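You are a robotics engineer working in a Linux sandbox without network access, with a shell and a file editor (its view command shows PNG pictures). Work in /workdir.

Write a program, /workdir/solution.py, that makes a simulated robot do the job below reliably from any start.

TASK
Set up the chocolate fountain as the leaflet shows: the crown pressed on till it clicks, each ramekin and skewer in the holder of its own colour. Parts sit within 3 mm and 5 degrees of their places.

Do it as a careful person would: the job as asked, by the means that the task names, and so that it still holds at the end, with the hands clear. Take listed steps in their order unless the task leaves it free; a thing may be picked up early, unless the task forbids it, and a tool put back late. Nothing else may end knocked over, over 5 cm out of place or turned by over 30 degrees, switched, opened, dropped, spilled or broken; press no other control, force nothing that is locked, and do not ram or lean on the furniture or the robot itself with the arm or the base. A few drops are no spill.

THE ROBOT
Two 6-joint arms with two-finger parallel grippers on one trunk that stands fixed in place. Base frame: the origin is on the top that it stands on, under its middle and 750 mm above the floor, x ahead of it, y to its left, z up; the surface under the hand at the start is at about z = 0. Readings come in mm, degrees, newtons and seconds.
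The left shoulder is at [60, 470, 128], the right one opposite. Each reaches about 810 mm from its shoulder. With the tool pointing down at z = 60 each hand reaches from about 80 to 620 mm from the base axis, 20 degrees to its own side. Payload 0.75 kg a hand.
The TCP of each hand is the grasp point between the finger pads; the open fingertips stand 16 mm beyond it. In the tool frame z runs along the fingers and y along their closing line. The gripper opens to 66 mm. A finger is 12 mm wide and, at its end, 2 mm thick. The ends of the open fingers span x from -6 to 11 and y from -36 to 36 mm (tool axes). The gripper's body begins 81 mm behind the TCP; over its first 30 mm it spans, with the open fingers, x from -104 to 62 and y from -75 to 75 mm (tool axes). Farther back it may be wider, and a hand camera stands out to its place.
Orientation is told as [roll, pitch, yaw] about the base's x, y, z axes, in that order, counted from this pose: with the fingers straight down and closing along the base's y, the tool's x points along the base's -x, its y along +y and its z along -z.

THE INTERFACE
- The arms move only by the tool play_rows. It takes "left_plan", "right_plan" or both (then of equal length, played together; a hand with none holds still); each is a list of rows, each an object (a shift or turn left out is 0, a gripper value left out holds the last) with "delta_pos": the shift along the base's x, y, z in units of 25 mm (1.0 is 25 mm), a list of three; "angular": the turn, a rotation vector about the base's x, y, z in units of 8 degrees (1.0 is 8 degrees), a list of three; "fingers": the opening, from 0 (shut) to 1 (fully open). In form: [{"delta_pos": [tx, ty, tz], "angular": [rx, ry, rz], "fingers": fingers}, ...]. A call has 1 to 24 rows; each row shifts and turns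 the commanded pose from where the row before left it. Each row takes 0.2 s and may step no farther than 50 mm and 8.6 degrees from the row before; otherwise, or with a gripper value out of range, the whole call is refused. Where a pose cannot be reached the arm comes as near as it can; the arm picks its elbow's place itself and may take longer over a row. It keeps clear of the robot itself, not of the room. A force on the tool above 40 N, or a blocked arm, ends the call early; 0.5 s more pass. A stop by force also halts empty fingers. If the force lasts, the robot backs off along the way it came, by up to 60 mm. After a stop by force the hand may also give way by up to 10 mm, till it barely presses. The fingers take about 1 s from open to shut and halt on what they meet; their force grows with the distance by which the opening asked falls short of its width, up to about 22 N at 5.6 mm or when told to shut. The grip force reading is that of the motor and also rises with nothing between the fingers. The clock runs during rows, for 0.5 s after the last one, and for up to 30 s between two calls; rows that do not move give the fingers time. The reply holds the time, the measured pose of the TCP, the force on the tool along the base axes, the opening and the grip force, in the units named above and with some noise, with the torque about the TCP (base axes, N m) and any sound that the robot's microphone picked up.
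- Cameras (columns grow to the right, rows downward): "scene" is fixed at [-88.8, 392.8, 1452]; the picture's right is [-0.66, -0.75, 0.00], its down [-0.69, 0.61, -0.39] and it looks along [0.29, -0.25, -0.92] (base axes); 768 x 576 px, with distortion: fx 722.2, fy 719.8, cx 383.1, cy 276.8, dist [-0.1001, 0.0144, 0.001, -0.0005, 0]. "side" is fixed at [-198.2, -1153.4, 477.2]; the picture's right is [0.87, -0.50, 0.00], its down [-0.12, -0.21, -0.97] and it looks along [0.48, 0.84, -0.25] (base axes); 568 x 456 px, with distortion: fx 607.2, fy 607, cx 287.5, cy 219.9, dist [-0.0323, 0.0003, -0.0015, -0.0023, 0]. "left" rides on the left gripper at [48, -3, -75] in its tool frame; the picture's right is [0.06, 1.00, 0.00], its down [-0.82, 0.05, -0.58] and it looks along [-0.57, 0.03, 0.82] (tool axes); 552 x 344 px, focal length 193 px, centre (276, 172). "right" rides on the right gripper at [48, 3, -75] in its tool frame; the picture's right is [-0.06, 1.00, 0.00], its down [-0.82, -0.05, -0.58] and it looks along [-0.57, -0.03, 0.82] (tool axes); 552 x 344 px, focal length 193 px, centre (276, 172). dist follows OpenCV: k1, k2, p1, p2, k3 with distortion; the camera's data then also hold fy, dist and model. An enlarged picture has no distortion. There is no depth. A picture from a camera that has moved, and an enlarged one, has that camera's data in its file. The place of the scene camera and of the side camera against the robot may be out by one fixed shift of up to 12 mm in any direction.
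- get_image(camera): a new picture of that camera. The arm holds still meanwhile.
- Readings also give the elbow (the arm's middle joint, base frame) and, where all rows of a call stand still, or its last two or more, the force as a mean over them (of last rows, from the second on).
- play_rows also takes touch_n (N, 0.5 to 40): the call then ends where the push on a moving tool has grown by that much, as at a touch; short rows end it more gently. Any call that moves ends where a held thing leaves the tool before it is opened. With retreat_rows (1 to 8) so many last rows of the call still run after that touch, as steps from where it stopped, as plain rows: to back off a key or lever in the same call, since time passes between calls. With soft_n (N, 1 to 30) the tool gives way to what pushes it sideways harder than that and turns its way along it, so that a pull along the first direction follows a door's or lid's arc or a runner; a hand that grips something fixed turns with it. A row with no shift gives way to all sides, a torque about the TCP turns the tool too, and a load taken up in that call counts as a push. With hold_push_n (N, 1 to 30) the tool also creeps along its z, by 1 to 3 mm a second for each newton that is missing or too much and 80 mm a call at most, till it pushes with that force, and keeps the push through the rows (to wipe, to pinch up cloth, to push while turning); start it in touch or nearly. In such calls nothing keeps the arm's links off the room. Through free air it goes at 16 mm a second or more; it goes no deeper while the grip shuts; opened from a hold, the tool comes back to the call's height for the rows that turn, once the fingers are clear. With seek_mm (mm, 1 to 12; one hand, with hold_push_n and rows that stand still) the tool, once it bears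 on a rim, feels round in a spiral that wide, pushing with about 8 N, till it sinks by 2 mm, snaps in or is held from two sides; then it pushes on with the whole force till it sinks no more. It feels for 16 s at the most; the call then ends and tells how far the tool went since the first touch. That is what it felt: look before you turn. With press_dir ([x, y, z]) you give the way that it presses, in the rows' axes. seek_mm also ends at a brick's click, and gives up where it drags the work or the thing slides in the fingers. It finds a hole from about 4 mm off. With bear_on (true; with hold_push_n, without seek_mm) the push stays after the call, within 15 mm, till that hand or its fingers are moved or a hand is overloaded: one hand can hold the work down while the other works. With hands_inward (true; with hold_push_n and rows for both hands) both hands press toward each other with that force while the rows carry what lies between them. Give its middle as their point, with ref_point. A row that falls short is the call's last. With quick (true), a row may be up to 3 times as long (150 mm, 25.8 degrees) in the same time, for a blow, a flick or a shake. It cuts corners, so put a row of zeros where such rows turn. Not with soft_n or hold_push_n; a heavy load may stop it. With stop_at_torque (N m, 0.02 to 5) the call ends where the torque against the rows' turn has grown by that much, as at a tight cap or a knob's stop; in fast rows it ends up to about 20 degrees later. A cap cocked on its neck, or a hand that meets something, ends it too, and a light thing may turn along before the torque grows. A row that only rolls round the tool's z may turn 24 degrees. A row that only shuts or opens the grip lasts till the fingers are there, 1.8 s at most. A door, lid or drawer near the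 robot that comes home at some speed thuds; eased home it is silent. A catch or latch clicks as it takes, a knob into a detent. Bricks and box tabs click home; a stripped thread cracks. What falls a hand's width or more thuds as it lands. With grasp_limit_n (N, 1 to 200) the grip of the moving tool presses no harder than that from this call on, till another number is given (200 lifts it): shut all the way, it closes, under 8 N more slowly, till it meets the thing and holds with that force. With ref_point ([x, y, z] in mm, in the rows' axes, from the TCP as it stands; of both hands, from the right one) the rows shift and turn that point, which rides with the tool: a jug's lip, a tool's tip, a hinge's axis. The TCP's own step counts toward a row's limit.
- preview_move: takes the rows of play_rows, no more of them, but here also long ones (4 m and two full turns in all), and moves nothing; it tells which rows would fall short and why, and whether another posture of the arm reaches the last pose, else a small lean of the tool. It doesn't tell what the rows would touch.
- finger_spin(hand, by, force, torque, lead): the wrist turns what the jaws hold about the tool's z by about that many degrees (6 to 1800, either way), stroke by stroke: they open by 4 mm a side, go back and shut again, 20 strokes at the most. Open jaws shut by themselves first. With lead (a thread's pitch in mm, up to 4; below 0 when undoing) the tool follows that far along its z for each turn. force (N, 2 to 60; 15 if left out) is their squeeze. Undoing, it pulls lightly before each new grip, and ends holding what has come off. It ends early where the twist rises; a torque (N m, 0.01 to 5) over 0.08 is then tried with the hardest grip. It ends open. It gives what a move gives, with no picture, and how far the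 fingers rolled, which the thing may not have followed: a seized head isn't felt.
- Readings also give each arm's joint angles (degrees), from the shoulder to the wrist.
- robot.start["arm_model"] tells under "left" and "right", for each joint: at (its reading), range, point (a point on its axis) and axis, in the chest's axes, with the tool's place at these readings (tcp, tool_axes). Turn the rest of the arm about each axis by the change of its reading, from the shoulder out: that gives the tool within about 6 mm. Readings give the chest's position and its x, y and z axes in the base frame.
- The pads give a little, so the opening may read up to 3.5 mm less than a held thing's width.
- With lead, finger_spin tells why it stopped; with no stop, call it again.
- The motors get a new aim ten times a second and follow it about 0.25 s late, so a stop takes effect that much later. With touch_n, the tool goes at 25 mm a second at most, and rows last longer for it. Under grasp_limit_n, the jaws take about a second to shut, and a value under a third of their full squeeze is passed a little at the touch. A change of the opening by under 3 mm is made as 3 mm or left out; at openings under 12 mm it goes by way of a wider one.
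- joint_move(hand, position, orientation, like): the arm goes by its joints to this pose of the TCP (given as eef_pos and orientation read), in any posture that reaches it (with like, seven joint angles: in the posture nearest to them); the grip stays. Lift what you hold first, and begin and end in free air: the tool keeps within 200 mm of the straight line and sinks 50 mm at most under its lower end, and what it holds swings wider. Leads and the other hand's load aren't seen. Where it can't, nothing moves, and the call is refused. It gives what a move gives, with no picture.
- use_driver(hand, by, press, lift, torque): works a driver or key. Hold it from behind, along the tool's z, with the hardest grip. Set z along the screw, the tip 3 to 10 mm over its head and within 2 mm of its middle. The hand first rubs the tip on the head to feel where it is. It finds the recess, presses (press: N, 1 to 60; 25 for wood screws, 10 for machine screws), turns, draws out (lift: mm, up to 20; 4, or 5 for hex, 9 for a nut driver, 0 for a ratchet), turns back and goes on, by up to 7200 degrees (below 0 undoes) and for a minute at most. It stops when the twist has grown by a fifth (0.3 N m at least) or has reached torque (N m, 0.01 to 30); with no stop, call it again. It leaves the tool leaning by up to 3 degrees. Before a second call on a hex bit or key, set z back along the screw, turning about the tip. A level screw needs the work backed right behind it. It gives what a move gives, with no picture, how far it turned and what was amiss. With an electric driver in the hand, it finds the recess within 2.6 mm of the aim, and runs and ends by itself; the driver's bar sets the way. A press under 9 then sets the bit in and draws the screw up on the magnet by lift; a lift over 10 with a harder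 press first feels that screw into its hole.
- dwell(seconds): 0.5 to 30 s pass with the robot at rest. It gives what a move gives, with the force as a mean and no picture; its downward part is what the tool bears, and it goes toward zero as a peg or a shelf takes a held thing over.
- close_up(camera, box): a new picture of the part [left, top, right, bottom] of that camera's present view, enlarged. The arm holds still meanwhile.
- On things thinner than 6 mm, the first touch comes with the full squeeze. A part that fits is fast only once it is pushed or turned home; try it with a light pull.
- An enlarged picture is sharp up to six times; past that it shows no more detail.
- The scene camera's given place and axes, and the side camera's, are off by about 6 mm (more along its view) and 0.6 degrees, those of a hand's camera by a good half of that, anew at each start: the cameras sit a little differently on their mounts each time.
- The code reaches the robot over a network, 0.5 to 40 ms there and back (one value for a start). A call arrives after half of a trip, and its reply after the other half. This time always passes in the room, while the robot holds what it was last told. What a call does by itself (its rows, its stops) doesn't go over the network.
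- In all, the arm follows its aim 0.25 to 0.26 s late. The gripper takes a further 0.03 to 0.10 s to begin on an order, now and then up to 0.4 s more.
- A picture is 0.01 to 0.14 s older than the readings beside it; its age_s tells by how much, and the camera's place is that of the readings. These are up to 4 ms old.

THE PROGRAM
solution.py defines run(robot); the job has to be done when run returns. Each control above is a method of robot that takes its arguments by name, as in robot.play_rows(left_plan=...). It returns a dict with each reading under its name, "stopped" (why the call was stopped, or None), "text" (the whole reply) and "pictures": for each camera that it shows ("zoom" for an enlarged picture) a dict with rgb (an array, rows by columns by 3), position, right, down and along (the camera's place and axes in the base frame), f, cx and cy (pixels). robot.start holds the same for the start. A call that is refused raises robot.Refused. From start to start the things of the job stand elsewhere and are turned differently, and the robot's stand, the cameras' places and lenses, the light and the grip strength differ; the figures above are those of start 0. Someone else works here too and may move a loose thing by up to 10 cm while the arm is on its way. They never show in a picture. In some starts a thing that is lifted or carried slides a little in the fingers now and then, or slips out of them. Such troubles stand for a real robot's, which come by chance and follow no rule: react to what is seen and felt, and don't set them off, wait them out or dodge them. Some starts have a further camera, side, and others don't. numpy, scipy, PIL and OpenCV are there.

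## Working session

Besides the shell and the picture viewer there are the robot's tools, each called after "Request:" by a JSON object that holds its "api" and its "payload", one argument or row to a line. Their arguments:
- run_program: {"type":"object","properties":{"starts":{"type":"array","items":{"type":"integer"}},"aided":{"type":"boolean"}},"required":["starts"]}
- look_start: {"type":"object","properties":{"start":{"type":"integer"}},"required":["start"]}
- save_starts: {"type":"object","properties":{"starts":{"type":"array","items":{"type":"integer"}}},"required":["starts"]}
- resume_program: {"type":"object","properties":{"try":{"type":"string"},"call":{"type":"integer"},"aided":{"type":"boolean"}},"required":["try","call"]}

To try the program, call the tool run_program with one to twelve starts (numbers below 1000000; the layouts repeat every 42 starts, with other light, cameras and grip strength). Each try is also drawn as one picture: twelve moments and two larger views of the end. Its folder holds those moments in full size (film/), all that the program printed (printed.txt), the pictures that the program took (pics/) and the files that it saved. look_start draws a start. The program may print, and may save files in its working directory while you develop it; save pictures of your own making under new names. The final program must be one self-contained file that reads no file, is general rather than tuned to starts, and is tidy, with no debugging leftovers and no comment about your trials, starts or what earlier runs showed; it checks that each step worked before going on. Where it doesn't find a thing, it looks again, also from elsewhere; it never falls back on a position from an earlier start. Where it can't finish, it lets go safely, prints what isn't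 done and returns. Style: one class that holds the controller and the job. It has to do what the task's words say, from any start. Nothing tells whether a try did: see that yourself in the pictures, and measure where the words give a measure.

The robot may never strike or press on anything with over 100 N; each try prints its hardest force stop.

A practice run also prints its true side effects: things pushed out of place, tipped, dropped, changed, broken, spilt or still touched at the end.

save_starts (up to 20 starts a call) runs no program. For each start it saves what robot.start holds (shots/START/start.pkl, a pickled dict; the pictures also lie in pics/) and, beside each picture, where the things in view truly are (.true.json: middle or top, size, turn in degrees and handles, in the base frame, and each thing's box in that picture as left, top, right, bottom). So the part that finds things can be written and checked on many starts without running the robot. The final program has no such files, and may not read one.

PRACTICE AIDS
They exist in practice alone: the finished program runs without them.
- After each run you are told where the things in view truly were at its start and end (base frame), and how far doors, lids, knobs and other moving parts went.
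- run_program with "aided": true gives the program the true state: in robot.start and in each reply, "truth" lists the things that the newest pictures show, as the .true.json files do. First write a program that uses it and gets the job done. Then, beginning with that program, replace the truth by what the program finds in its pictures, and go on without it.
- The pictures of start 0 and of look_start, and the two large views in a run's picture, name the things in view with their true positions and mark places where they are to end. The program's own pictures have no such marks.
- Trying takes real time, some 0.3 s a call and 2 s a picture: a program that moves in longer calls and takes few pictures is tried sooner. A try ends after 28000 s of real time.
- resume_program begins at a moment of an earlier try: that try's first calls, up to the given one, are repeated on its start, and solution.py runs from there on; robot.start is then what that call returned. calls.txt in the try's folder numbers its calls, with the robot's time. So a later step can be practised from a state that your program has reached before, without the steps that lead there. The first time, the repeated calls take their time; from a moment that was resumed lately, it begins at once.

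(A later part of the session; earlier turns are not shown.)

View /workdir/dev/a.png

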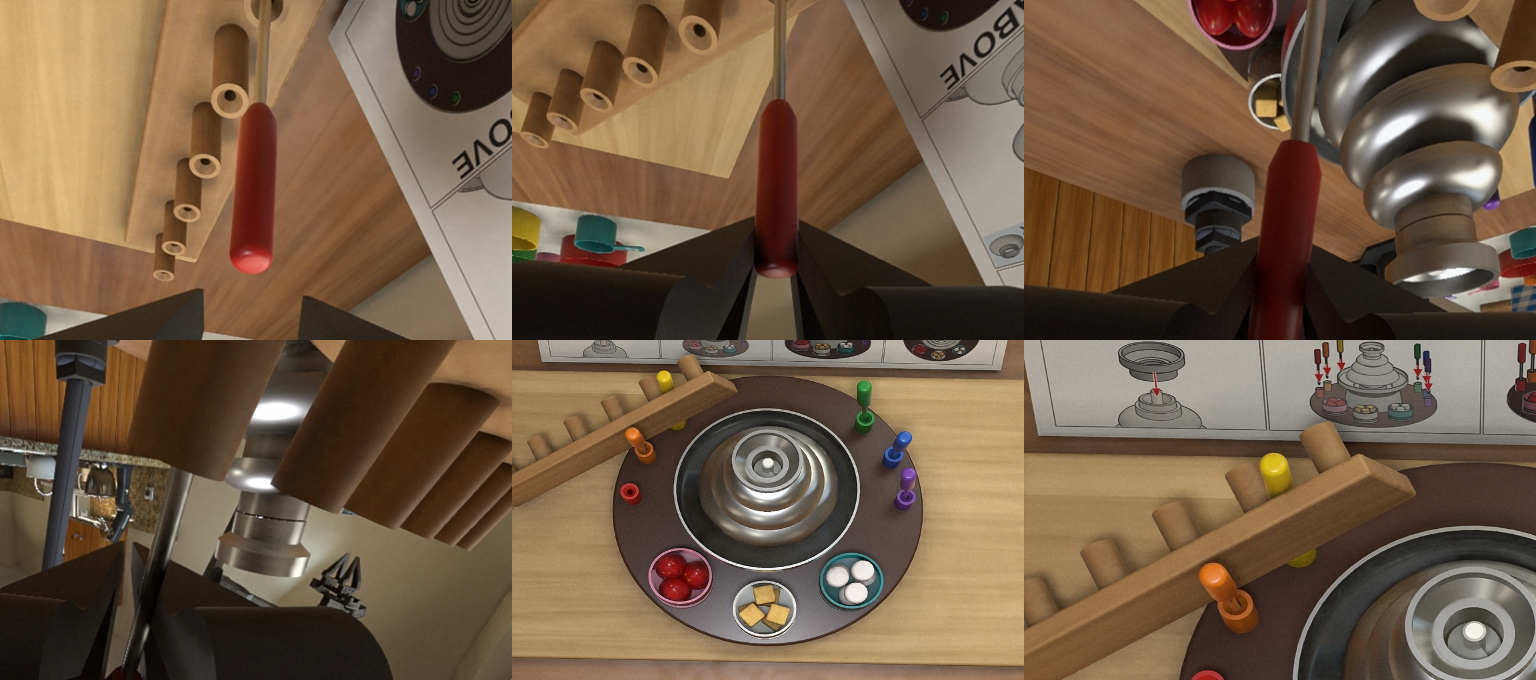

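```bash
cd /workdir; ls; ls dev dev/src; wc -l dev/src/*; cat dev/src/a_geometry.py
```

```text
dev
pics
runs
shots
solution.py
start0
dev:
__pycache__
a.png
b.png
bundle.py
calib.pkl
common.py
dbg.py
ed.py
harness.py
job.py
lib.py
m.png
m.py
m0.png
m1.png
mk.sh
models0.py
mont.py
o1.txt
o2.txt
plot.py
probe.npz
probe.py
rec.py
replay.py
s.sh
sag.npy
skewers.pkl
src
src_v1
t1.py
t10.py
t11.py
t12.py
t13.py
t14.py
t15.py
t16.py
t17.py
t18.py
t19.py
t2.py
t20.py
t21.py
t22.py
t23.py
t24.py
t25.py
t3.py
t4.py
t5.py
t6.py
t7.py
t8.py
t9.py
vis.py
wrapper.py

dev/src:
a_geometry.py
b_vision.py
c_kinds.py
d_job.py
  272 dev/src/a_geometry.py
  290 dev/src/b_vision.py
   60 dev/src/c_kinds.py
 1152 dev/src/d_job.py
 1774 total
"""Sets up the chocolate fountain: ramekins, basin, auger, tower, tiers, crown, skewers.

Every part is a turned solid of known profile.  Its pose is found by fitting that profile's
edges to a picture: roughly with the scene camera, finely with the camera of the hand that
is about to take or place it.  Lengths are in mm, angles in radians unless said otherwise,
and a pose is a 4 x 4 matrix in the base frame whose z is the axis of the part or tool.
"""
import itertools
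import math
from functools import lru_cache
from types import SimpleNamespace as Record

import cv2
import numpy as np
from scipy.optimize import least_squares, linear_sum_assignment
from scipy.sparse.csgraph import dijkstra
from scipy.spatial import KDTree
from scipy.spatial.transform import Rotation

DEG = math.pi / 180
UP = np.array([0.0, 0.0, 1.0])


# ---------------------------------------------------------------- rigid motions

def pose(rotation=np.eye(3), position=(0, 0, 0)):
    rotation, position = np.asarray(rotation), np.asarray(position)
    out = np.zeros(np.broadcast_shapes(rotation.shape[:-2], position.shape[:-1]) + (4, 4))
    out[..., :3, :3], out[..., :3, 3], out[..., 3, 3] = rotation, position, 1
    return out


def turn(axis, angle):
    """Rotation about x, y or z (axis 0, 1 or 2), for one angle or an array of them."""
    i, j = (axis + 1) % 3, (axis + 2) % 3
    out = np.zeros(np.shape(angle) + (3, 3))
    out[..., axis, axis] = 1
    out[..., i, i] = out[..., j, j] = np.cos(angle)
    out[..., j, i] = np.sin(angle)
    out[..., i, j] = -out[..., j, i]
    return out


def from_vector(vector):
    return Rotation.from_rotvec(vector).as_matrix()


def to_vector(rotation):
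    return Rotation.from_matrix(rotation).as_rotvec()


def inverse(frame):
    return np.linalg.inv(frame)


def apply(frame, points):
    points = np.asarray(points, float)
    if points.ndim == 1:
        return frame[..., :3, :3] @ points + frame[..., :3, 3]
    return points @ np.swapaxes(frame[..., :3, :3], -1, -2) + frame[..., None, :3, 3]


def shifted(frame, offset):
    return pose(frame[..., :3, :3], frame[..., :3, 3] + offset)


def twist(motion, centre):
    """The motion given as a shift and a rotation vector about centre."""
    rotation = from_vector(motion[3:6])
    return pose(rotation, centre - rotation @ centre + motion[:3])


def norm(vectors):
    return np.linalg.norm(vectors, axis=-1)


def angle_between(a, b):
    return math.atan2(norm(np.cross(a, b)), a @ b)


def with_axis(frame, axis):
    """The frame, turned about its origin by the shortest way till its z lies along axis."""
    across = np.cross(frame[:3, 2], axis)
    rotation = from_vector(across / max(norm(across), 1e-9) * angle_between(frame[:3, 2], axis))
    return pose(rotation @ frame[:3, :3], frame[:3, 3])


def polar(radius, degrees, z=0.0):
    return np.array([radius * math.cos(degrees * DEG), radius * math.sin(degrees * DEG), z])


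def circle(radius, z, count, phase=0.0):
    angle = (np.arange(count) + phase) * 2 * np.pi / count
    return np.stack([radius * np.cos(angle), radius * np.sin(angle), np.full(count, z)], 1)


# ---------------------------------------------------------------- the arms

SHOULDERS = {"left": (60.0, 470.0, 128.0), "right": (60.0, -470.0, 128.0)}
JOINT_SIGNS = {"left": (-1, 1, 1, -1, 1, -1), "right": (1, 1, 1, 1, 1, 1)}
JOINT_AXES = (2, 1, 1, 2, 1, 2)
LINKS = np.array([[0, 0, 0], [59.55, 0, 300], [0, 0, 200], [0, 0, 100], [0, 0, 104.7], [0, 0, 95.05]])
LOWEST = np.radians([-175, -104, 2, -175, -105, -175])
HIGHEST = np.radians([175, 70, 178, 175, 126, 175])
ELBOW_STRAIGHT = math.atan2(LINKS[1, 0], LINKS[1, 2])
LEAST_STEP = np.radians([0.04, 0.15, 0.10, 0.05, 0.05, 0.10])
DOWNWARD = np.diag([-1.0, 1.0, -1.0])
FULL_OPENING = 66.0
PADS = np.array([3.0, 0.0, 8.0])
# Cross-sections of a finger in the tool frame: z, least x, greatest x, thickness.
FINGER = np.array([(16, -3, 9.5, 2.5), (0, -7, 11.5, 6), (-25, -16, 18, 14), (-50, -27, 27, 24),
                   (-75, -27, 27, 28)])
# Spheres (x, y, z, radius) that cover the gripper's rail, its motor and both camera housings.
GRIPPER = np.array([(x, y, -97, 19) for x in (-9, 13) for y in (-59, -35, -12, 12, 35, 59)]
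                   + [(0, 0, -130, 36), (0, 0, -165, 36), (-46, 0, -128, 22), (49, 0, -84, 17)]
                   + [(x, y, z, 21) for x, z in ((-86, -116), (-70, -110)) for y in (-9, 9)])


def chain(shoulder, joints):
    """The tool's pose and the places of shoulder, elbow, forearm and wrist."""
    rotation, place = np.eye(3), np.asarray(shoulder)
    places = []
    for i, (axis, link) in enumerate(zip(JOINT_AXES, LINKS)):
        rotation = rotation @ turn(axis, joints[..., i])
        place = place + rotation @ link
        places.append(place)
    return pose(rotation, place), places[:4]


def solve(shoulder, tool, near=np.zeros(6)):
    """Joint angles for a tool pose, with the wrist posture nearest to near; NaN out of reach."""
    wrist = tool[..., :3, 3] - (LINKS[4, 2] + LINKS[5, 2]) * tool[..., :3, 2] - shoulder
    upper, fore = norm(LINKS[1]), LINKS[2, 2] + LINKS[3, 2]
    with np.errstate(invalid="ignore"):
        bend = np.arccos((norm(wrist) ** 2 - upper ** 2 - fore ** 2) / (2 * upper * fore))
    waist = np.arctan2(wrist[..., 1], wrist[..., 0])
    lean = (np.arctan2(norm(wrist[..., :2]), wrist[..., 2])
            - np.arctan2(fore * np.sin(bend), upper + fore * np.cos(bend)))
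    rest = np.swapaxes(turn(2, waist) @ turn(1, lean + bend), -1, -2) @ tool[..., :3, :3]
    first, second = (np.stack([waist, lean - ELBOW_STRAIGHT, bend + ELBOW_STRAIGHT,
                               np.arctan2(sign * rest[..., 1, 2], sign * rest[..., 0, 2]),
                               sign * np.arccos(np.clip(rest[..., 2, 2], -1, 1)),
                               np.arctan2(sign * rest[..., 2, 1], -sign * rest[..., 2, 0])], -1)
                     for sign in (1, -1))
    nearer = abs(first - near)[..., 3] <= abs(second - near)[..., 3]
    return np.where(nearer[..., None], first, second)


def lag(joints, way):
    """By how much each joint trails its command, from the arm's weight and the way it last turned."""
    _, (_, elbow, _, wrist) = chain(np.zeros(3), joints)
    outreach = (elbow + wrist) @ polar(1, joints[0] / DEG) / 600
    sag = np.array([0, -0.25 - 0.85 * outreach, -0.55, 0, -0.05, 0])
    friction = np.array([0.12, 0.24 + 0.48 * abs(outreach), 0.38, 0.12, 0.18, 0.12])
    return (sag + friction * way) * DEG


def span(first, second):
    """A length for the way between two postures."""
    ends = [chain(np.zeros(3), joints)[0][..., :3, 3] for joints in (first, second)]
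    return np.maximum(norm(ends[1] - ends[0]), 250 * abs(second - first).max(-1))


def strain(joints):
    """How awkward a posture is; infinite where the arm can't take it."""
    bend, wrist = joints[..., 2] - ELBOW_STRAIGHT, abs(joints[..., 4])
    margin = np.minimum(joints - LOWEST, HIGHEST - joints).min(-1)
    cost = (np.maximum(0, 45 - bend / DEG) / 22) ** 2 + (np.maximum(0, 30 - wrist / DEG) / 12) ** 2
    cost = cost + (joints[..., 3] / 1.3) ** 2 + (joints[..., 5] / 2.5) ** 2 + np.maximum(0, 15 - margin / DEG) / 10
    return np.where((margin > 5 * DEG) & (bend > 15 * DEG) & (wrist > 8 * DEG), cost, np.inf)


@lru_cache(None)
def finger_spheres(opening):
    spheres = []
    for z in (14.7, 9, 2, -6, -15, -25, -37, -50, -66):
        low, high, thick = (np.interp(-z, -FINGER[:, 0], FINGER[:, k]) for k in (1, 2, 3))
        radius = thick / 2
        spheres += [(x, side * (opening / 2 + radius), z, radius) for side in (-1, 1)
                    for x in np.linspace(low + radius, high - radius, 3)]
    return np.array(spheres)


# ---------------------------------------------------------------- the parts

# Profiles: radius, height, how well that circle shows, how well the next wall's outline shows.
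PROFILES = {
    "plate": [(0, 0, 0, 0), (137.2, 0, 1, 1), (137.2, 11, .5, 0), (136, 12, 0, 0), (62.8, 12, .5, .7),
              (57, 66.3, .7, .7), (57, 72, 1, 0), (48.3, 72, 1, 0), (45.5, 69, 0, 0), (45.5, 66, .7, 0),
              (2.9, 66, 0, 1), (2.9, 82, 0, 0), (1.8, 84, 0, 0), (0, 84, 0, 0)],
    "ring": [(27, 12, .5, .5), (27, 18, 1, 0), (25.5, 18, .3, 0), (22.5, 15.5, .5, 0), (22.5, 12, 1, 0)],
    "tube": [(7.8, 12, 1, 1), (7.8, 42, 1, 0), (5.4, 42, .7, 0), (2.4, 39, 1, 0), (2.4, 12, 0, 0)],
    "socket": [(0, 0, 0, 0), (7.8, 0, .7, .7), (7.8, 26, 1, 0), (5.4, 26, 1, 0), (2.4, 23, 0, 0),
               (2.4, 1, 0, 0), (0, 1, 0, 0)],
    "stand": [(0, -12, 0, 0), (42, -12, 0, 0), (42, 0, 0, 0), (0, 0, 0, 0)],
    "ramekin": [(0, 0, 0, 0), (22, 0, .7, .7), (22, 7.6, 0, .5), (27, 12.6, .7, .7), (27, 35, 1, 0),
                (24.8, 35, 1, 0), (24.8, 28, 0, 0), (19, 28, 0, 0), (16, 42, 0, 0), (0, 43, 0, 0)],
    "basin": [(4.4, 0, 0, 0), (44.5, 0, .5, .5), (44.5, 11, 0, .5), (76, 25, .5, .5), (76, 40, 1, 0),
              (74, 40, 1, 0), (74, 26.5, .5, 0), (42, 10, .7, 0), (42, 3.7, .7, 0), (29, 3.7, .7, .5),
              (29, 16, 1, 0), (27.1, 16, 1, 0), (24.6, 13.4, 1, 0), (24.6, 3.7, 1, 0), (4.4, 3.7, 1, 0),
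              (4.4, 0, 0, 0)],
    "auger": [(0, 0, 0, 0), (10.3, 0, .7, .7), (10.3, 16, .7, 0), (9.3, 16.2, 0, 0), (9.3, 120, 0, 0),
              (4.4, 121, 0, 0), (4.4, 126, 0, 1), (4.4, 142, 1, 0), (0, 142, 0, 0)],
    "tower": [(12, 0, 0, 0), (24, 0, .5, .5), (24, 53, 1, 0), (23, 54, .7, 0), (21, 54, .7, .5),
              (21, 81, 1, 0), (20, 82, .7, 0), (18, 82, .7, .5), (18, 106, 1, 0), (17, 107, .7, 0),
              (15, 107, .7, .5), (15, 129, 1, 0), (14, 130, .7, 0), (12, 130, 1, 0), (12, 0, 0, 0)],
    "large tier": [(21.4, 16, 0, 0), (40, 14, 0, 0), (50, 8, 0, 0), (55, 0, 0, 0), (57, 0, .8, .8),
                   (55.6, 5.3, 0, .8), (50.9, 11.2, 0, .8), (40.9, 16.7, 0, .8), (24.6, 19, .8, .8),
                   (24.6, 29, 1, 0), (21.4, 29, 1, 0), (21.4, 16, .8, 0)],
    "medium tier": [(18.4, 13, 0, 0), (32, 11, 0, 0), (39, 6.5, 0, 0), (43, 0, 0, 0), (45, 0, .8, .8),
                    (43.8, 4.6, 0, .8), (40.1, 9.7, 0, .8), (33.5, 13.9, 0, .8), (21.6, 16, .8, .8),
                    (21.6, 26, 1, 0), (18.4, 26, 1, 0), (18.4, 13, .8, 0)],
    "small tier": [(15.4, 11, 0, 0), (25, 9, 0, 0), (29, 5.5, 0, 0), (32, 0, 0, 0), (34, 0, .8, .8),
                   (33.5, 3.4, 0, .8), (31.1, 8, 0, .8), (26.6, 12.1, 0, .8), (18.6, 14, .8, .8),
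                   (18.6, 24, 1, 0), (15.4, 24, 1, 0), (15.4, 11, .8, 0)],
    "crown": [(15.2, 9.4, 0, 0), (15.2, 0, 1, 0), (18.3, 0, .8, .7), (18.3, 11.5, .7, .7), (25.3, 17, .7, .7),
              (25.3, 27, 1, 0), (22.7, 27, 1, 0), (22.7, 18.6, .7, 0), (15.6, 12.4, .7, 0),
              (11.3, 12.4, 1, 0), (11.3, 9.4, .7, 0), (15.2, 9.4, 0, 0)],
    "skewer": [(0, 0, 0, 1), (1.9, 3.2, 0, 1), (1.9, 78.8, 0, 1), (6, 81.3, .7, 1), (6, 126, 0, 1),
               (5.2, 127.6, 0, 1), (3.5, 128, 0, 0), (0, 128, 0, 0)],
}
FLIGHT = Record(radius=10.5, low=19.0, high=123.0, pitch=17.33, thickness=1.5)
RINGS = [polar(105, degrees) for degrees in (136, 180, 224)]
TUBES = [polar(120, degrees) for degrees in (86, 65, 44, -44, -65, -86)]
SOCKETS = [np.array([0, 39 * (2.5 - k), 0]) for k in range(6)]


def solid(name, at=(0, 0, 0)):
    profile = np.array(PROFILES[name], float)
    middle = np.array([0, 0, (profile[:, 1].min() + profile[:, 1].max()) / 2])
    radius = np.hypot(profile[:, 0], profile[:, 1] - middle[2]).max()
    return Record(name=name, profile=profile, at=np.array(at, float), middle=middle, radius=radius)


SHAPES = {name: [solid(name)] for name in PROFILES}
SHAPES["base"] = [solid("plate")] + [solid("ring", at) for at in RINGS] + [solid("tube", at) for at in TUBES]
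SHAPES["rack"] = [solid(name, at) for at in SOCKETS for name in ("socket", "stand")]
SHAPES["full rack"] = [solid(name, at) for at in SOCKETS for name in ("socket", "skewer")]


@lru_cache(None)
def distance_field(name):
    """Distance from the solid over radius and height: half-millimetre cells from z = -60 on."""
    cells = np.rint((np.array(PROFILES[name])[:, :2] + (0, 60)) * 2).astype(np.int32)
    free = np.ones(cells.max(0)[::-1] + 120, np.uint8)
    cv2.fillPoly(free, [cells], 0)
    return cv2.distanceTransform(free, cv2.DIST_L2, cv2.DIST_MASK_PRECISE) / 2


def distance_from(shape, frame, points):
    """Distance of each point from the shape, or 60 where it is farther off."""
    out = np.full(len(points), 60.0)
    for item in shape:
        offset = points - apply(frame, item.at + item.middle)
        near = np.flatnonzero(np.einsum("ij,ij->i", offset, offset) < (item.radius + 50) ** 2)
        local = offset[near] @ frame[:3, :3] + item.middle
        field = distance_field(item.name)
        row = np.clip(local[:, 2] * 2 + 120.5, 0, field.shape[0] - 1).astype(int)
        column = np.minimum(norm(local[:, :2]) * 2 + 0.5, field.shape[1] - 1).astype(int)
        out[near] = np.minimum(out[near], field[row, column])
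    return out


@lru_cache(None)
def surface_points(name):
    profile = np.array(PROFILES[name], float)[:, :2]
    along = np.r_[0, np.cumsum(norm(np.diff(profile, axis=0)))]
    stations = np.unique(np.r_[along[np.array(PROFILES[name])[:, 3] > 0], np.arange(0, along[-1], 18)])
    rings = [(np.interp(s, along, profile[:, 0]), np.interp(s, along, profile[:, 1])) for s in stations]
    return np.concatenate([circle(r, z, int(np.clip(r / 2.5, 4, 16))) for r, z in rings])
```

```bash
cd /workdir; cat dev/src/b_vision.py; cat dev/src/c_kinds.py
```

```text
# ---------------------------------------------------------------- fitting shapes to pictures

def solid_edges(item, eye, gap):
    """Points on a solid's creases and outline as seen from eye, their directions and weights."""
    eye, profile = eye - item.at, item.profile
    away, bearing = max(norm(eye[:2]), 1e-6), math.atan2(eye[1], eye[0])
    found = [(np.zeros((0, 3)), np.zeros((0, 3)), 0)]
    for i, (r, z, crease, wall) in enumerate(profile):
        rounded = 0 < i < len(profile) - 1 and wall and profile[i - 1, 3]
        if r and (crease or rounded):
            points = circle(r, z, int(np.clip(2 * np.pi * r / gap, 10, 150)), 0.37 * i)
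            if not crease:
                outward = points[:, :2] @ eye[:2] / r - r
                before, after = (dz * outward - dr * (eye[2] - z)
                                 for dr, dz in np.diff(profile[i - 1:i + 2, :2], axis=0))
                points = points[before * after < 0]
            found.append((points, points[:, [1, 0, 2]] * (-1, 1, 0), crease or wall))
        if wall:
            dr, dz = profile[i + 1, :2] - (r, z)
            cosine = (r - dr / dz * (z - eye[2])) / away
            count = max(1, round(math.hypot(dr, dz) / gap))
            along = (np.arange(count)[:, None] + 0.5) / count
            for side in (-1, 1) if abs(cosine) < 1 else ():
                degrees = (bearing + side * math.acos(cosine)) / DEG
                direction = polar(dr, degrees, dz)
                found.append((polar(r, degrees, z) + along * direction, np.tile(direction, (count, 1)), wall))
    if item.name == "auger":
        angle = np.arange(0, (FLIGHT.high - FLIGHT.low) / FLIGHT.pitch * 2 * np.pi, gap / FLIGHT.radius)
        x, y, rise = FLIGHT.radius * np.cos(angle), FLIGHT.radius * np.sin(angle), FLIGHT.pitch / (2 * np.pi)
        for drop, weight in ((0, 1), (FLIGHT.thickness, 0.5)):
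            found.append((np.c_[x, y, FLIGHT.low + rise * angle - drop], np.c_[-y, x, 0 * x + rise], weight))
    points, directions, weights = zip(*found)
    return (np.concatenate(points) + item.at, np.concatenate(directions),
            np.repeat(weights, [len(p) for p in points]))


def hidden(bodies, eye, points):
    """Which of the points the bodies, each a shape and its pose, hide from eye."""
    out = np.zeros(len(points), bool)
    length = norm(eye - points)
    rays = (eye - points) / length[:, None]
    for shape, frame in bodies:
        for item in shape:
            offset = points - apply(frame, item.at + item.middle)
            nearest = np.clip(-(offset * rays).sum(1), 0, length)
            near = np.flatnonzero(~out & (norm(offset + nearest[:, None] * rays) < item.radius))
            if not len(near):
                continue
            start, ray = offset[near] @ frame[:3, :3] + item.middle, rays[near] @ frame[:3, :3]
            r, z = item.profile[:-1, :2].T
            dr, dz = np.diff(item.profile[:, :2], axis=0).T
            dz = np.where(abs(dz) < 1e-2, 1e-2, dz)
            u, v = r + dr / dz * (start[:, 2:] - z), dr / dz * ray[:, 2:]
            a = (ray[:, :2] ** 2).sum(1)[:, None] - v * v + 1e-12
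            b = (start[:, :2] * ray[:, :2]).sum(1)[:, None] - u * v
            square = b * b - a * ((start[:, :2] ** 2).sum(1)[:, None] - u * u)
            for sign in (-1, 1):
                reach = (sign * np.sqrt(abs(square)) - b) / a
                share = (start[:, 2:] + reach * ray[:, 2:] - z) / dz
                out[near] |= ((square > 1e-6) & (reach > 1) & (reach < length[near, None])
                              & (share >= 0) & (share <= 1)).any(1)
    return out


def camera_pose(picture):
    left, _, right = np.linalg.svd(np.stack([picture[k] for k in ("right", "down", "along")], 1))
    return pose(left @ right, picture["position"])


def make_view(picture, frame, lens=1.0):
    """A picture without distortion, with its camera's pose and its edges' strength and direction."""
    image = picture["rgb"].astype(np.float32)
    level = cv2.GaussianBlur(image.mean(2), (0, 0), 6) + 25
    mean = image.mean(2, keepdims=True)
    vivid = cv2.GaussianBlur(2 * image - mean, (0, 0), 1.2)
    gx, gy = cv2.Sobel(vivid, cv2.CV_32F, 1, 0) / 8, cv2.Sobel(vivid, cv2.CV_32F, 0, 1) / 8
    xx, xy, yy = (cv2.GaussianBlur(np.einsum("ijk,ijk->ij", a, b) / 3, (0, 0), 0.8)
                  for a, b in ((gx, gx), (gx, gy), (gy, gy)))
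    strength, angle = np.sqrt(np.hypot(xx - yy, 2 * xy)) / level, np.arctan2(2 * xy, xx - yy) / 2
    y, x = np.indices(strength.shape, np.float32)
    crest = np.all([strength >= cv2.remap(strength, x + side * np.cos(angle), y + side * np.sin(angle),
                                          cv2.INTER_LINEAR) for side in (-1, 1)], 0)
    noise = max(4 * float(np.median(strength)), 0.008)
    return Record(frame=frame, focal=picture["f"] * lens, size=np.array(image.shape[1::-1]), rgb=picture["rgb"],
                  centre=np.array([picture["cx"], picture["cy"]]) - 0.5, level=level, noise=noise,
                  smooth=cv2.GaussianBlur(2 * image - mean, (0, 0), 0.8), angle=angle, maps={},
                  ridge=crest * strength ** 2 / (strength ** 2 + noise ** 2), mask=np.zeros(level.shape, np.uint8))


def pixels(view, points):
    """Where points given in the camera's frame show."""
    return points[..., :2] * (view.focal / np.maximum(points[..., 2:], 1)) + view.centre.astype(points.dtype)


def edge_maps(view, spread):
    """For twelve directions: whether such an edge lies within spread pixels, less the clutter."""
    if spread not in view.maps:
        kernel = cv2.getStructuringElement(cv2.MORPH_ELLIPSE, (2 * spread + 1,) * 2)
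        maps = np.zeros((12,) + view.ridge.shape, np.int8)
        rows, columns = np.nonzero(view.ridge)
        for k in range(12):
            off = abs((view.angle[rows, columns] - k * np.pi / 12 + np.pi / 2) % np.pi - np.pi / 2)
            edges = np.zeros(view.ridge.shape, np.uint8)
            edges[rows, columns] = 100 * view.ridge[rows, columns] * np.clip(1.6 - off / 0.2, 0, 1)
            near = cv2.GaussianBlur(cv2.dilate(edges, kernel), (0, 0), 0.7 * spread)
            maps[k] = near - np.float32(0.6) * cv2.blur(near, (25 + 3 * spread,) * 2)
        view.maps[spread] = maps
    return view.maps[spread]


def visible_edges(view, bodies, others=(), gap=7, most=600):
    """Points of the bodies' visible edges about gap pixels apart, in the camera's frame."""
    eye, found = view.frame[:3, 3], []
    for shape, frame in bodies:
        local = apply(inverse(frame), eye)
        for item in shape:
            points, directions, weights = solid_edges(
                item, local, gap * norm(local - item.at - item.middle) / view.focal)
            found.append((apply(frame, points), directions @ frame[:3, :3].T, weights))
    world, directions, weights = (np.concatenate(x) for x in zip(*found))
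    points = (world - eye) @ view.frame[:3, :3]
    where = pixels(view, points)
    keep = np.flatnonzero((points[:, 2] > 15) & (where > 3).all(1) & (where < view.size - 4).all(1))
    keep = keep[view.mask[where[keep, 1].astype(int), where[keep, 0].astype(int)] == 0]
    keep = keep[~hidden(list(bodies) + list(others), eye, world[keep])]
    if len(keep) > most:
        keep = keep[np.linspace(0, len(keep) - 1, most).astype(int)]
    normals = np.cross(points[keep], directions[keep] @ view.frame[:3, :3])
    return Record(points=points[keep], normals=normals / (norm(normals[:, :2])[:, None] + 1e-9),
                  weights=weights[keep], world=world[keep])


def sensitivity(view, edges, centre):
    """Pixels by which each edge moves across itself per shift, turn about centre and focal change."""
    across = edges.normals * (view.focal / edges.points[:, 2:])
    world = across @ view.frame[:3, :3].T
    return np.c_[world, np.cross(edges.world - centre, world), (across * edges.points)[:, :2].sum(1)]


def edge_support(view, edges, points, spread):
    """How well each set of moved edge points lies on edges of the picture."""
    direction = np.rint(np.arctan2(edges.normals[:, 1], edges.normals[:, 0]) * 12 / np.pi).astype(np.int32) % 12
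    where = (pixels(view, points) + 0.5).astype(np.int32)
    x, y = where[..., 0], where[..., 1]
    width, height = (int(n) for n in view.size)
    found = edge_maps(view, spread).take((direction * height + y) * width + x, mode="clip")
    found *= (x >= 0) & (x < width) & (y >= 0) & (y < height)
    return found @ (edges.weights / edges.weights.sum() / 100).astype(np.float32)


def peaks(places, scores, count, apart):
    """Indices of the best scores whose places lie apart."""
    scores, chosen = scores.copy(), []
    while len(chosen) < count and scores.max() > -np.inf:
        chosen.append(scores.argmax())
        scores[norm(places - places[chosen[-1]]) < apart] = -np.inf
    return chosen


def coarse_motions(view, edges, centre, doubt):
    """The few motions within the doubt that best lay the edges on those of the picture."""
    rng = np.random.default_rng(0)
    root = np.linalg.cholesky(doubt)
    moves = sensitivity(view, edges, centre)[:, :6] @ root
    power, axes = np.linalg.eigh(moves.T @ moves / len(moves))
    width, root = np.sqrt(np.maximum(power, 1e-9)), root @ axes
    spreads = [s for s in (12, 6, 3, 2) if s <= max(3, width.max() / 1.5)]
    to_camera, arms = inverse(view.frame), (edges.world - centre).astype(np.float32)

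    def rate(guesses, spread):
        motions = guesses @ root.T
        rotations = np.swapaxes(to_camera[:3, :3] @ from_vector(motions[:, 3:]), 1, 2).astype(np.float32)
        points = arms @ rotations + apply(to_camera, centre + motions[:, :3]).astype(np.float32)[:, None]
        return edge_support(view, edges, points, spread) - 0.004 * (guesses ** 2).sum(1)

    count = int(np.clip(30 * np.prod(np.maximum(2 * width / spreads[0], 1)), 500, 8000))
    guesses = rng.normal(size=(count, 6)) * np.where(width > spreads[0], 1.1, 0.5)
    guesses[0] = 0
    guesses = guesses[peaks(guesses * width, rate(guesses, spreads[0]), 20, spreads[0])]
    for spread in spreads:
        for shrink in (1, 0.7, 0.5):
            steps = rng.normal(size=(len(guesses), 36, 6)) * np.minimum(spread * shrink / width, 0.5)
            steps[:, 0] = 0
            scores = rate((guesses[:, None] + steps).reshape(-1, 6), spread).reshape(len(guesses), -1)
            guesses = guesses + steps[np.arange(len(guesses)), scores.argmax(1)]
        guesses = guesses[peaks(guesses * width, scores.max(1), max(4, len(guesses) // 2), spread / 2)]
    return guesses[:3] @ root.T


def crossings(view, edges, reach):
    """Offsets and strengths of the five strongest picture edges across each edge point."""
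    where, across = pixels(view, edges.points), edges.normals[:, :2]
    offsets = np.arange(-reach - 1, reach + 1.01, 0.5)
    colours = 0
    for aside in (-2, 0, 2):
        line = (where + aside * across[:, ::-1] * (-1, 1))[:, None] + offsets[:, None] * across[:, None]
        colours = colours + cv2.remap(view.smooth, line.astype(np.float32), None, cv2.INTER_LINEAR,
                                      borderMode=cv2.BORDER_REPLICATE) / 3
    slope = np.sqrt(((colours[:, 2:] - colours[:, :-2]) ** 2).mean(2))
    slope /= view.level[where[:, 1].astype(int), where[:, 0].astype(int), None]
    before, here, after = slope[:, :-2], slope[:, 1:-1], slope[:, 2:]
    crest = (here > before) & (here >= after)
    offsets = offsets[2:-2] + 0.25 * crest * (before - after) / np.minimum(before - 2 * here + after, -1e-9)
    strengths = crest * here ** 2 / (here ** 2 + view.noise ** 2)
    best = np.argsort(-strengths, 1)[:, :5]
    return np.take_along_axis(offsets, best, 1), np.take_along_axis(strengths, best, 1)


def refine(view, bodies, others, centre, prior, motion):
    """Robust least squares on the edges' offsets, from a motion that is nearly right."""
    motion = np.r_[motion, 0.0]
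    for widths in ((3, 2), (1.2, 0.8)):
        move = twist(motion, centre)
        edges = visible_edges(view, [(shape, move @ frame) for shape, frame in bodies], others)
        if len(edges.points) < 12:
            return Record(move=np.eye(4), motion=motion, score=0.0, merit=0.0, edges=edges)
        moves = sensitivity(view, edges, centre + motion[:3])
        offsets, strengths = crossings(view, edges, int(2.5 * widths[0] + 2))
        offsets, step = offsets - moves[:, 6:] * motion[6], np.zeros(7)
        for width in np.repeat(widths, 4):
            likely = strengths * np.exp(-0.5 * ((offsets - (moves @ step)[:, None]) / width) ** 2)
            total = likely.sum(1) + 1e-9
            weights = 0.3 * edges.weights * total / (total + 0.25) / width ** 2
            knowledge = moves.T @ (moves * weights[:, None]) + prior
            step = np.linalg.solve(knowledge, moves.T @ (weights * (likely * offsets).sum(1) / total) - prior @ motion)
        motion = np.r_[motion[:3] + step[:3], to_vector(from_vector(step[3:6]) @ from_vector(motion[3:6])),
                       motion[6] + step[6]]
    hits = (strengths * np.exp(-0.5 * (offsets - (moves @ step)[:, None]) ** 2)).max(1)
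    score = float(hits @ edges.weights / edges.weights.sum())
    return Record(move=twist(motion, centre), motion=motion, score=score, doubt=inverse(knowledge),
                  merit=score - 0.003 * motion @ prior @ motion, edges=edges)


def locate(view, bodies, centre, doubt, others=(), lens_doubt=1e-5):
    """The rigid move that lays the bodies on the picture; score is the share of edges found."""
    prior = np.diag(np.r_[np.zeros(6), lens_doubt ** -2])
    prior[:6, :6] = inverse(doubt)
    edges = visible_edges(view, bodies, others, gap=9, most=200)
    starts = coarse_motions(view, edges, centre, doubt) if len(edges.points) >= 10 else [np.zeros(6)]
    return max((refine(view, bodies, others, centre, prior, start) for start in starts), key=lambda fit: fit.merit)


def doubt_of(frame, shift, tilt, spin=0.1):
    """Covariance of a pose: shift in mm along the base's axes, tilt and spin of its axis in degrees."""
    doubt = np.diag(np.r_[np.ones(3) * shift, np.zeros(3)] ** 2)
    doubt[3:, 3:] = frame[:3, :3] @ np.diag(np.radians([tilt, tilt, spin]) ** 2) @ frame[:3, :3].T
    return doubt


def scan(view, shape, frames, half, step):
    """Slides the shape in each of the poses over a square; gives the best scores and poses."""
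    ticks = np.arange(-half, half + step / 2, step)
    grid = np.array([(x, y, 0) for x in ticks for y in ticks], float)
    slides, found = (grid @ view.frame[:3, :3]).astype(np.float32), []
    for frame in frames:
        edges = visible_edges(view, [(shape, frame)], gap=6, most=80 if len(shape) == 1 else 200)
        if len(edges.points) >= 12:
            spread = max(2, round(0.55 * step * view.focal / edges.points[:, 2].mean()))
            scores = edge_support(view, edges, edges.points.astype(np.float32) + slides[:, None], spread)
            found += [(scores[k], shifted(frame, grid[k])) for k in peaks(grid, scores, 3, 30)]
    return found


def shaft_end(view, frame):
    """Where, along the axis of a skewer at frame, its tip really shows; None if that isn't plain."""
    local, heights = inverse(view.frame) @ frame, np.arange(45, -32, -0.5)
    side = np.cross(local[:3, 2], local[:3, 3])
    across = np.arange(-5, 5.1, 0.5)[:, None] * side / norm(side)
    where = pixels(view, apply(local, heights[:, None] * UP)[:, None] + across).astype(np.float32)
    strip = cv2.blur(cv2.remap(view.smooth, where, None, cv2.INTER_LINEAR), (1, 5))
    slope = norm(strip[:, 2:] - strip[:, :-2]) / (abs(strip).mean((1, 2)) + 25)[:, None]
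    beside = np.minimum(slope[:, :3].mean(1), slope[:, -3:].mean(1))
    contrast = np.sort(slope[:, 4:-4], 1)[:, -6:].mean(1) - 1.5 * beside
    gain = np.cumsum(np.clip(contrast / max(np.percentile(contrast[:50], 40), 0.02), 0, 0.6) - 0.3)
    gaps = np.flatnonzero(np.maximum.accumulate(gain) - gain > 1.2)
    if len(gaps) and heights[gaps[0]] < 25 and (where[gaps[0]] > 0).all() and (where[gaps[0]] < view.size).all():
        return heights[gain[:gaps[0]].argmax()] + 2.3
    return None


def colour_at(view, points, bodies):
    """Median chromaticity of those points that are in sight."""
    where = pixels(view, apply(inverse(view.frame), points))
    seen = (where > 0).all(1) & (where < view.size - 1).all(1)
    clear = seen & ~hidden(bodies, view.frame[:3, 3], points)
    x, y = np.rint(where[clear if clear.any() else seen]).astype(int).T
    rgb = view.rgb[y, x] + 1.0
    return np.median(rgb / rgb.sum(1, keepdims=True), 0) if len(rgb) else np.full(3, 1 / 3)


# ---------------------------------------------------------------- the job

def kind(width, low, depth, lean, lift, rests=(), seat=None, gates=(), headroom=22):
    """How a kind of part is held, found and fitted.

    width: across the place where it is gripped; low: height on it of the fingers' lowest corner;
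    depth: how far the fingertips reach past its axis; lean: the tool's best angle to that axis;
    lift: how far it is raised to come free; rests: tilts in which it may lie about;
    seat: height of its foot over the base's;
    gates: for each narrow place on the way down, the height over the seat at which it is met,
    the height on the part that meets it, and how nearly it has to be hit;
    headroom: how far above the first of them it is brought.
    """
    return Record(width=width, low=low, depth=depth, lean=lean, lift=lift, rests=rests, seat=seat, gates=gates,
                  rise=gates[0][0] + headroom if gates else 0)


KINDS = {
    "ramekin": kind(54, 16, 13, 15, 30, (0, 22, 69, 90), 12, [(6, 0, 1.0)]),
    "basin": kind(58, 6, 7, 10, 30, (0, 8), 66, [(18, 0, 0.8), (6, 0, 0.9)]),
    "auger": kind(9, 126, 10, 20, 35, (0, 90), 70, [(14, 0, 0.8)]),
    "tower": kind(42, 59, 13, 45, 30, (0, 87), 70, [(142, 0, 2.0), (124, 0, 0.9), (12, 0, 0.9)]),
    "large tier": kind(49.2, 20.3, 5, 20, 30, (0, 12), 109.2, [(87, 16, 2.5), (52, 16, 1.5), (27, 16, 0.6)]),
    "medium tier": kind(43.2, 17.3, 5, 20, 30, (0, 13), 140, [(59, 13, 2.5), (47, 13, 1.5), (24, 13, 0.6)]),
    "small tier": kind(37.2, 15.3, 5, 20, 30, (0, 15), 167, [(34, 11, 2.5), (22, 11, 0.6)]),
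    "crown": kind(50.6, 14, 8, 20, 30, (0, 25, 68, 90), 191, [(21, 0, 2.5), (9, 0, 0.6)]),
    "skewer": kind(12, 108, 13, 15, 42, (0, 88), 12, [(30, 0, 1.2)], 60),
}
BY_THE_NECK = kind(12, 82, 9, 75, 42)
ORDER = tuple(KINDS)
ON_THE_TOWER = ORDER[4:8]
# Holders on the base: their places, and radius and height of a circle that shows their colour.
HOLDERS = {"ramekin": (RINGS, 25.8, 18.1), "skewer": (TUBES, 6.6, 42.1)}
BOARD_TOP = 12.0
BOARD = (np.array([-277.0, -143.0]), np.array([33.0, 702.0]))
WORKSPACE = [np.array([x, y, BOARD_TOP]) for x in (210, 460) for y in (-440, -200, 40, 280, 500)]
CELL = 127
FOUND = 0.42
# Views of the base for calibrating: bearing, lean and roll of the tool, aim past its middle, least distance.
LOOKOUTS = [(0, 5, 0, 0, 300), (-35, 20, 0, 0, 300), (-20, 30, 70, 0, 300), (0, 40, 110, 0, 280),
            (0, 25, 30, 0, 280), (15, -10, 0, 0, 280), (40, 20, 0, 0, 300), (20, 30, -70, 0, 300),
            (0, 40, -110, 0, 280), (0, 25, 0, 110, 220), (20, 15, 0, 70, 180), (0, 5, 0, 60, 180)]


def among(thing, things):
    return any(thing is other for other in things)


def bodies(things):
    return [(SHAPES[thing.kind], thing.frame) for thing in things]


def middle(name, frame):
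    return apply(frame, SHAPES[name][0].middle)


def outline(part):
    return apply(part.frame, surface_points(part.kind))
```

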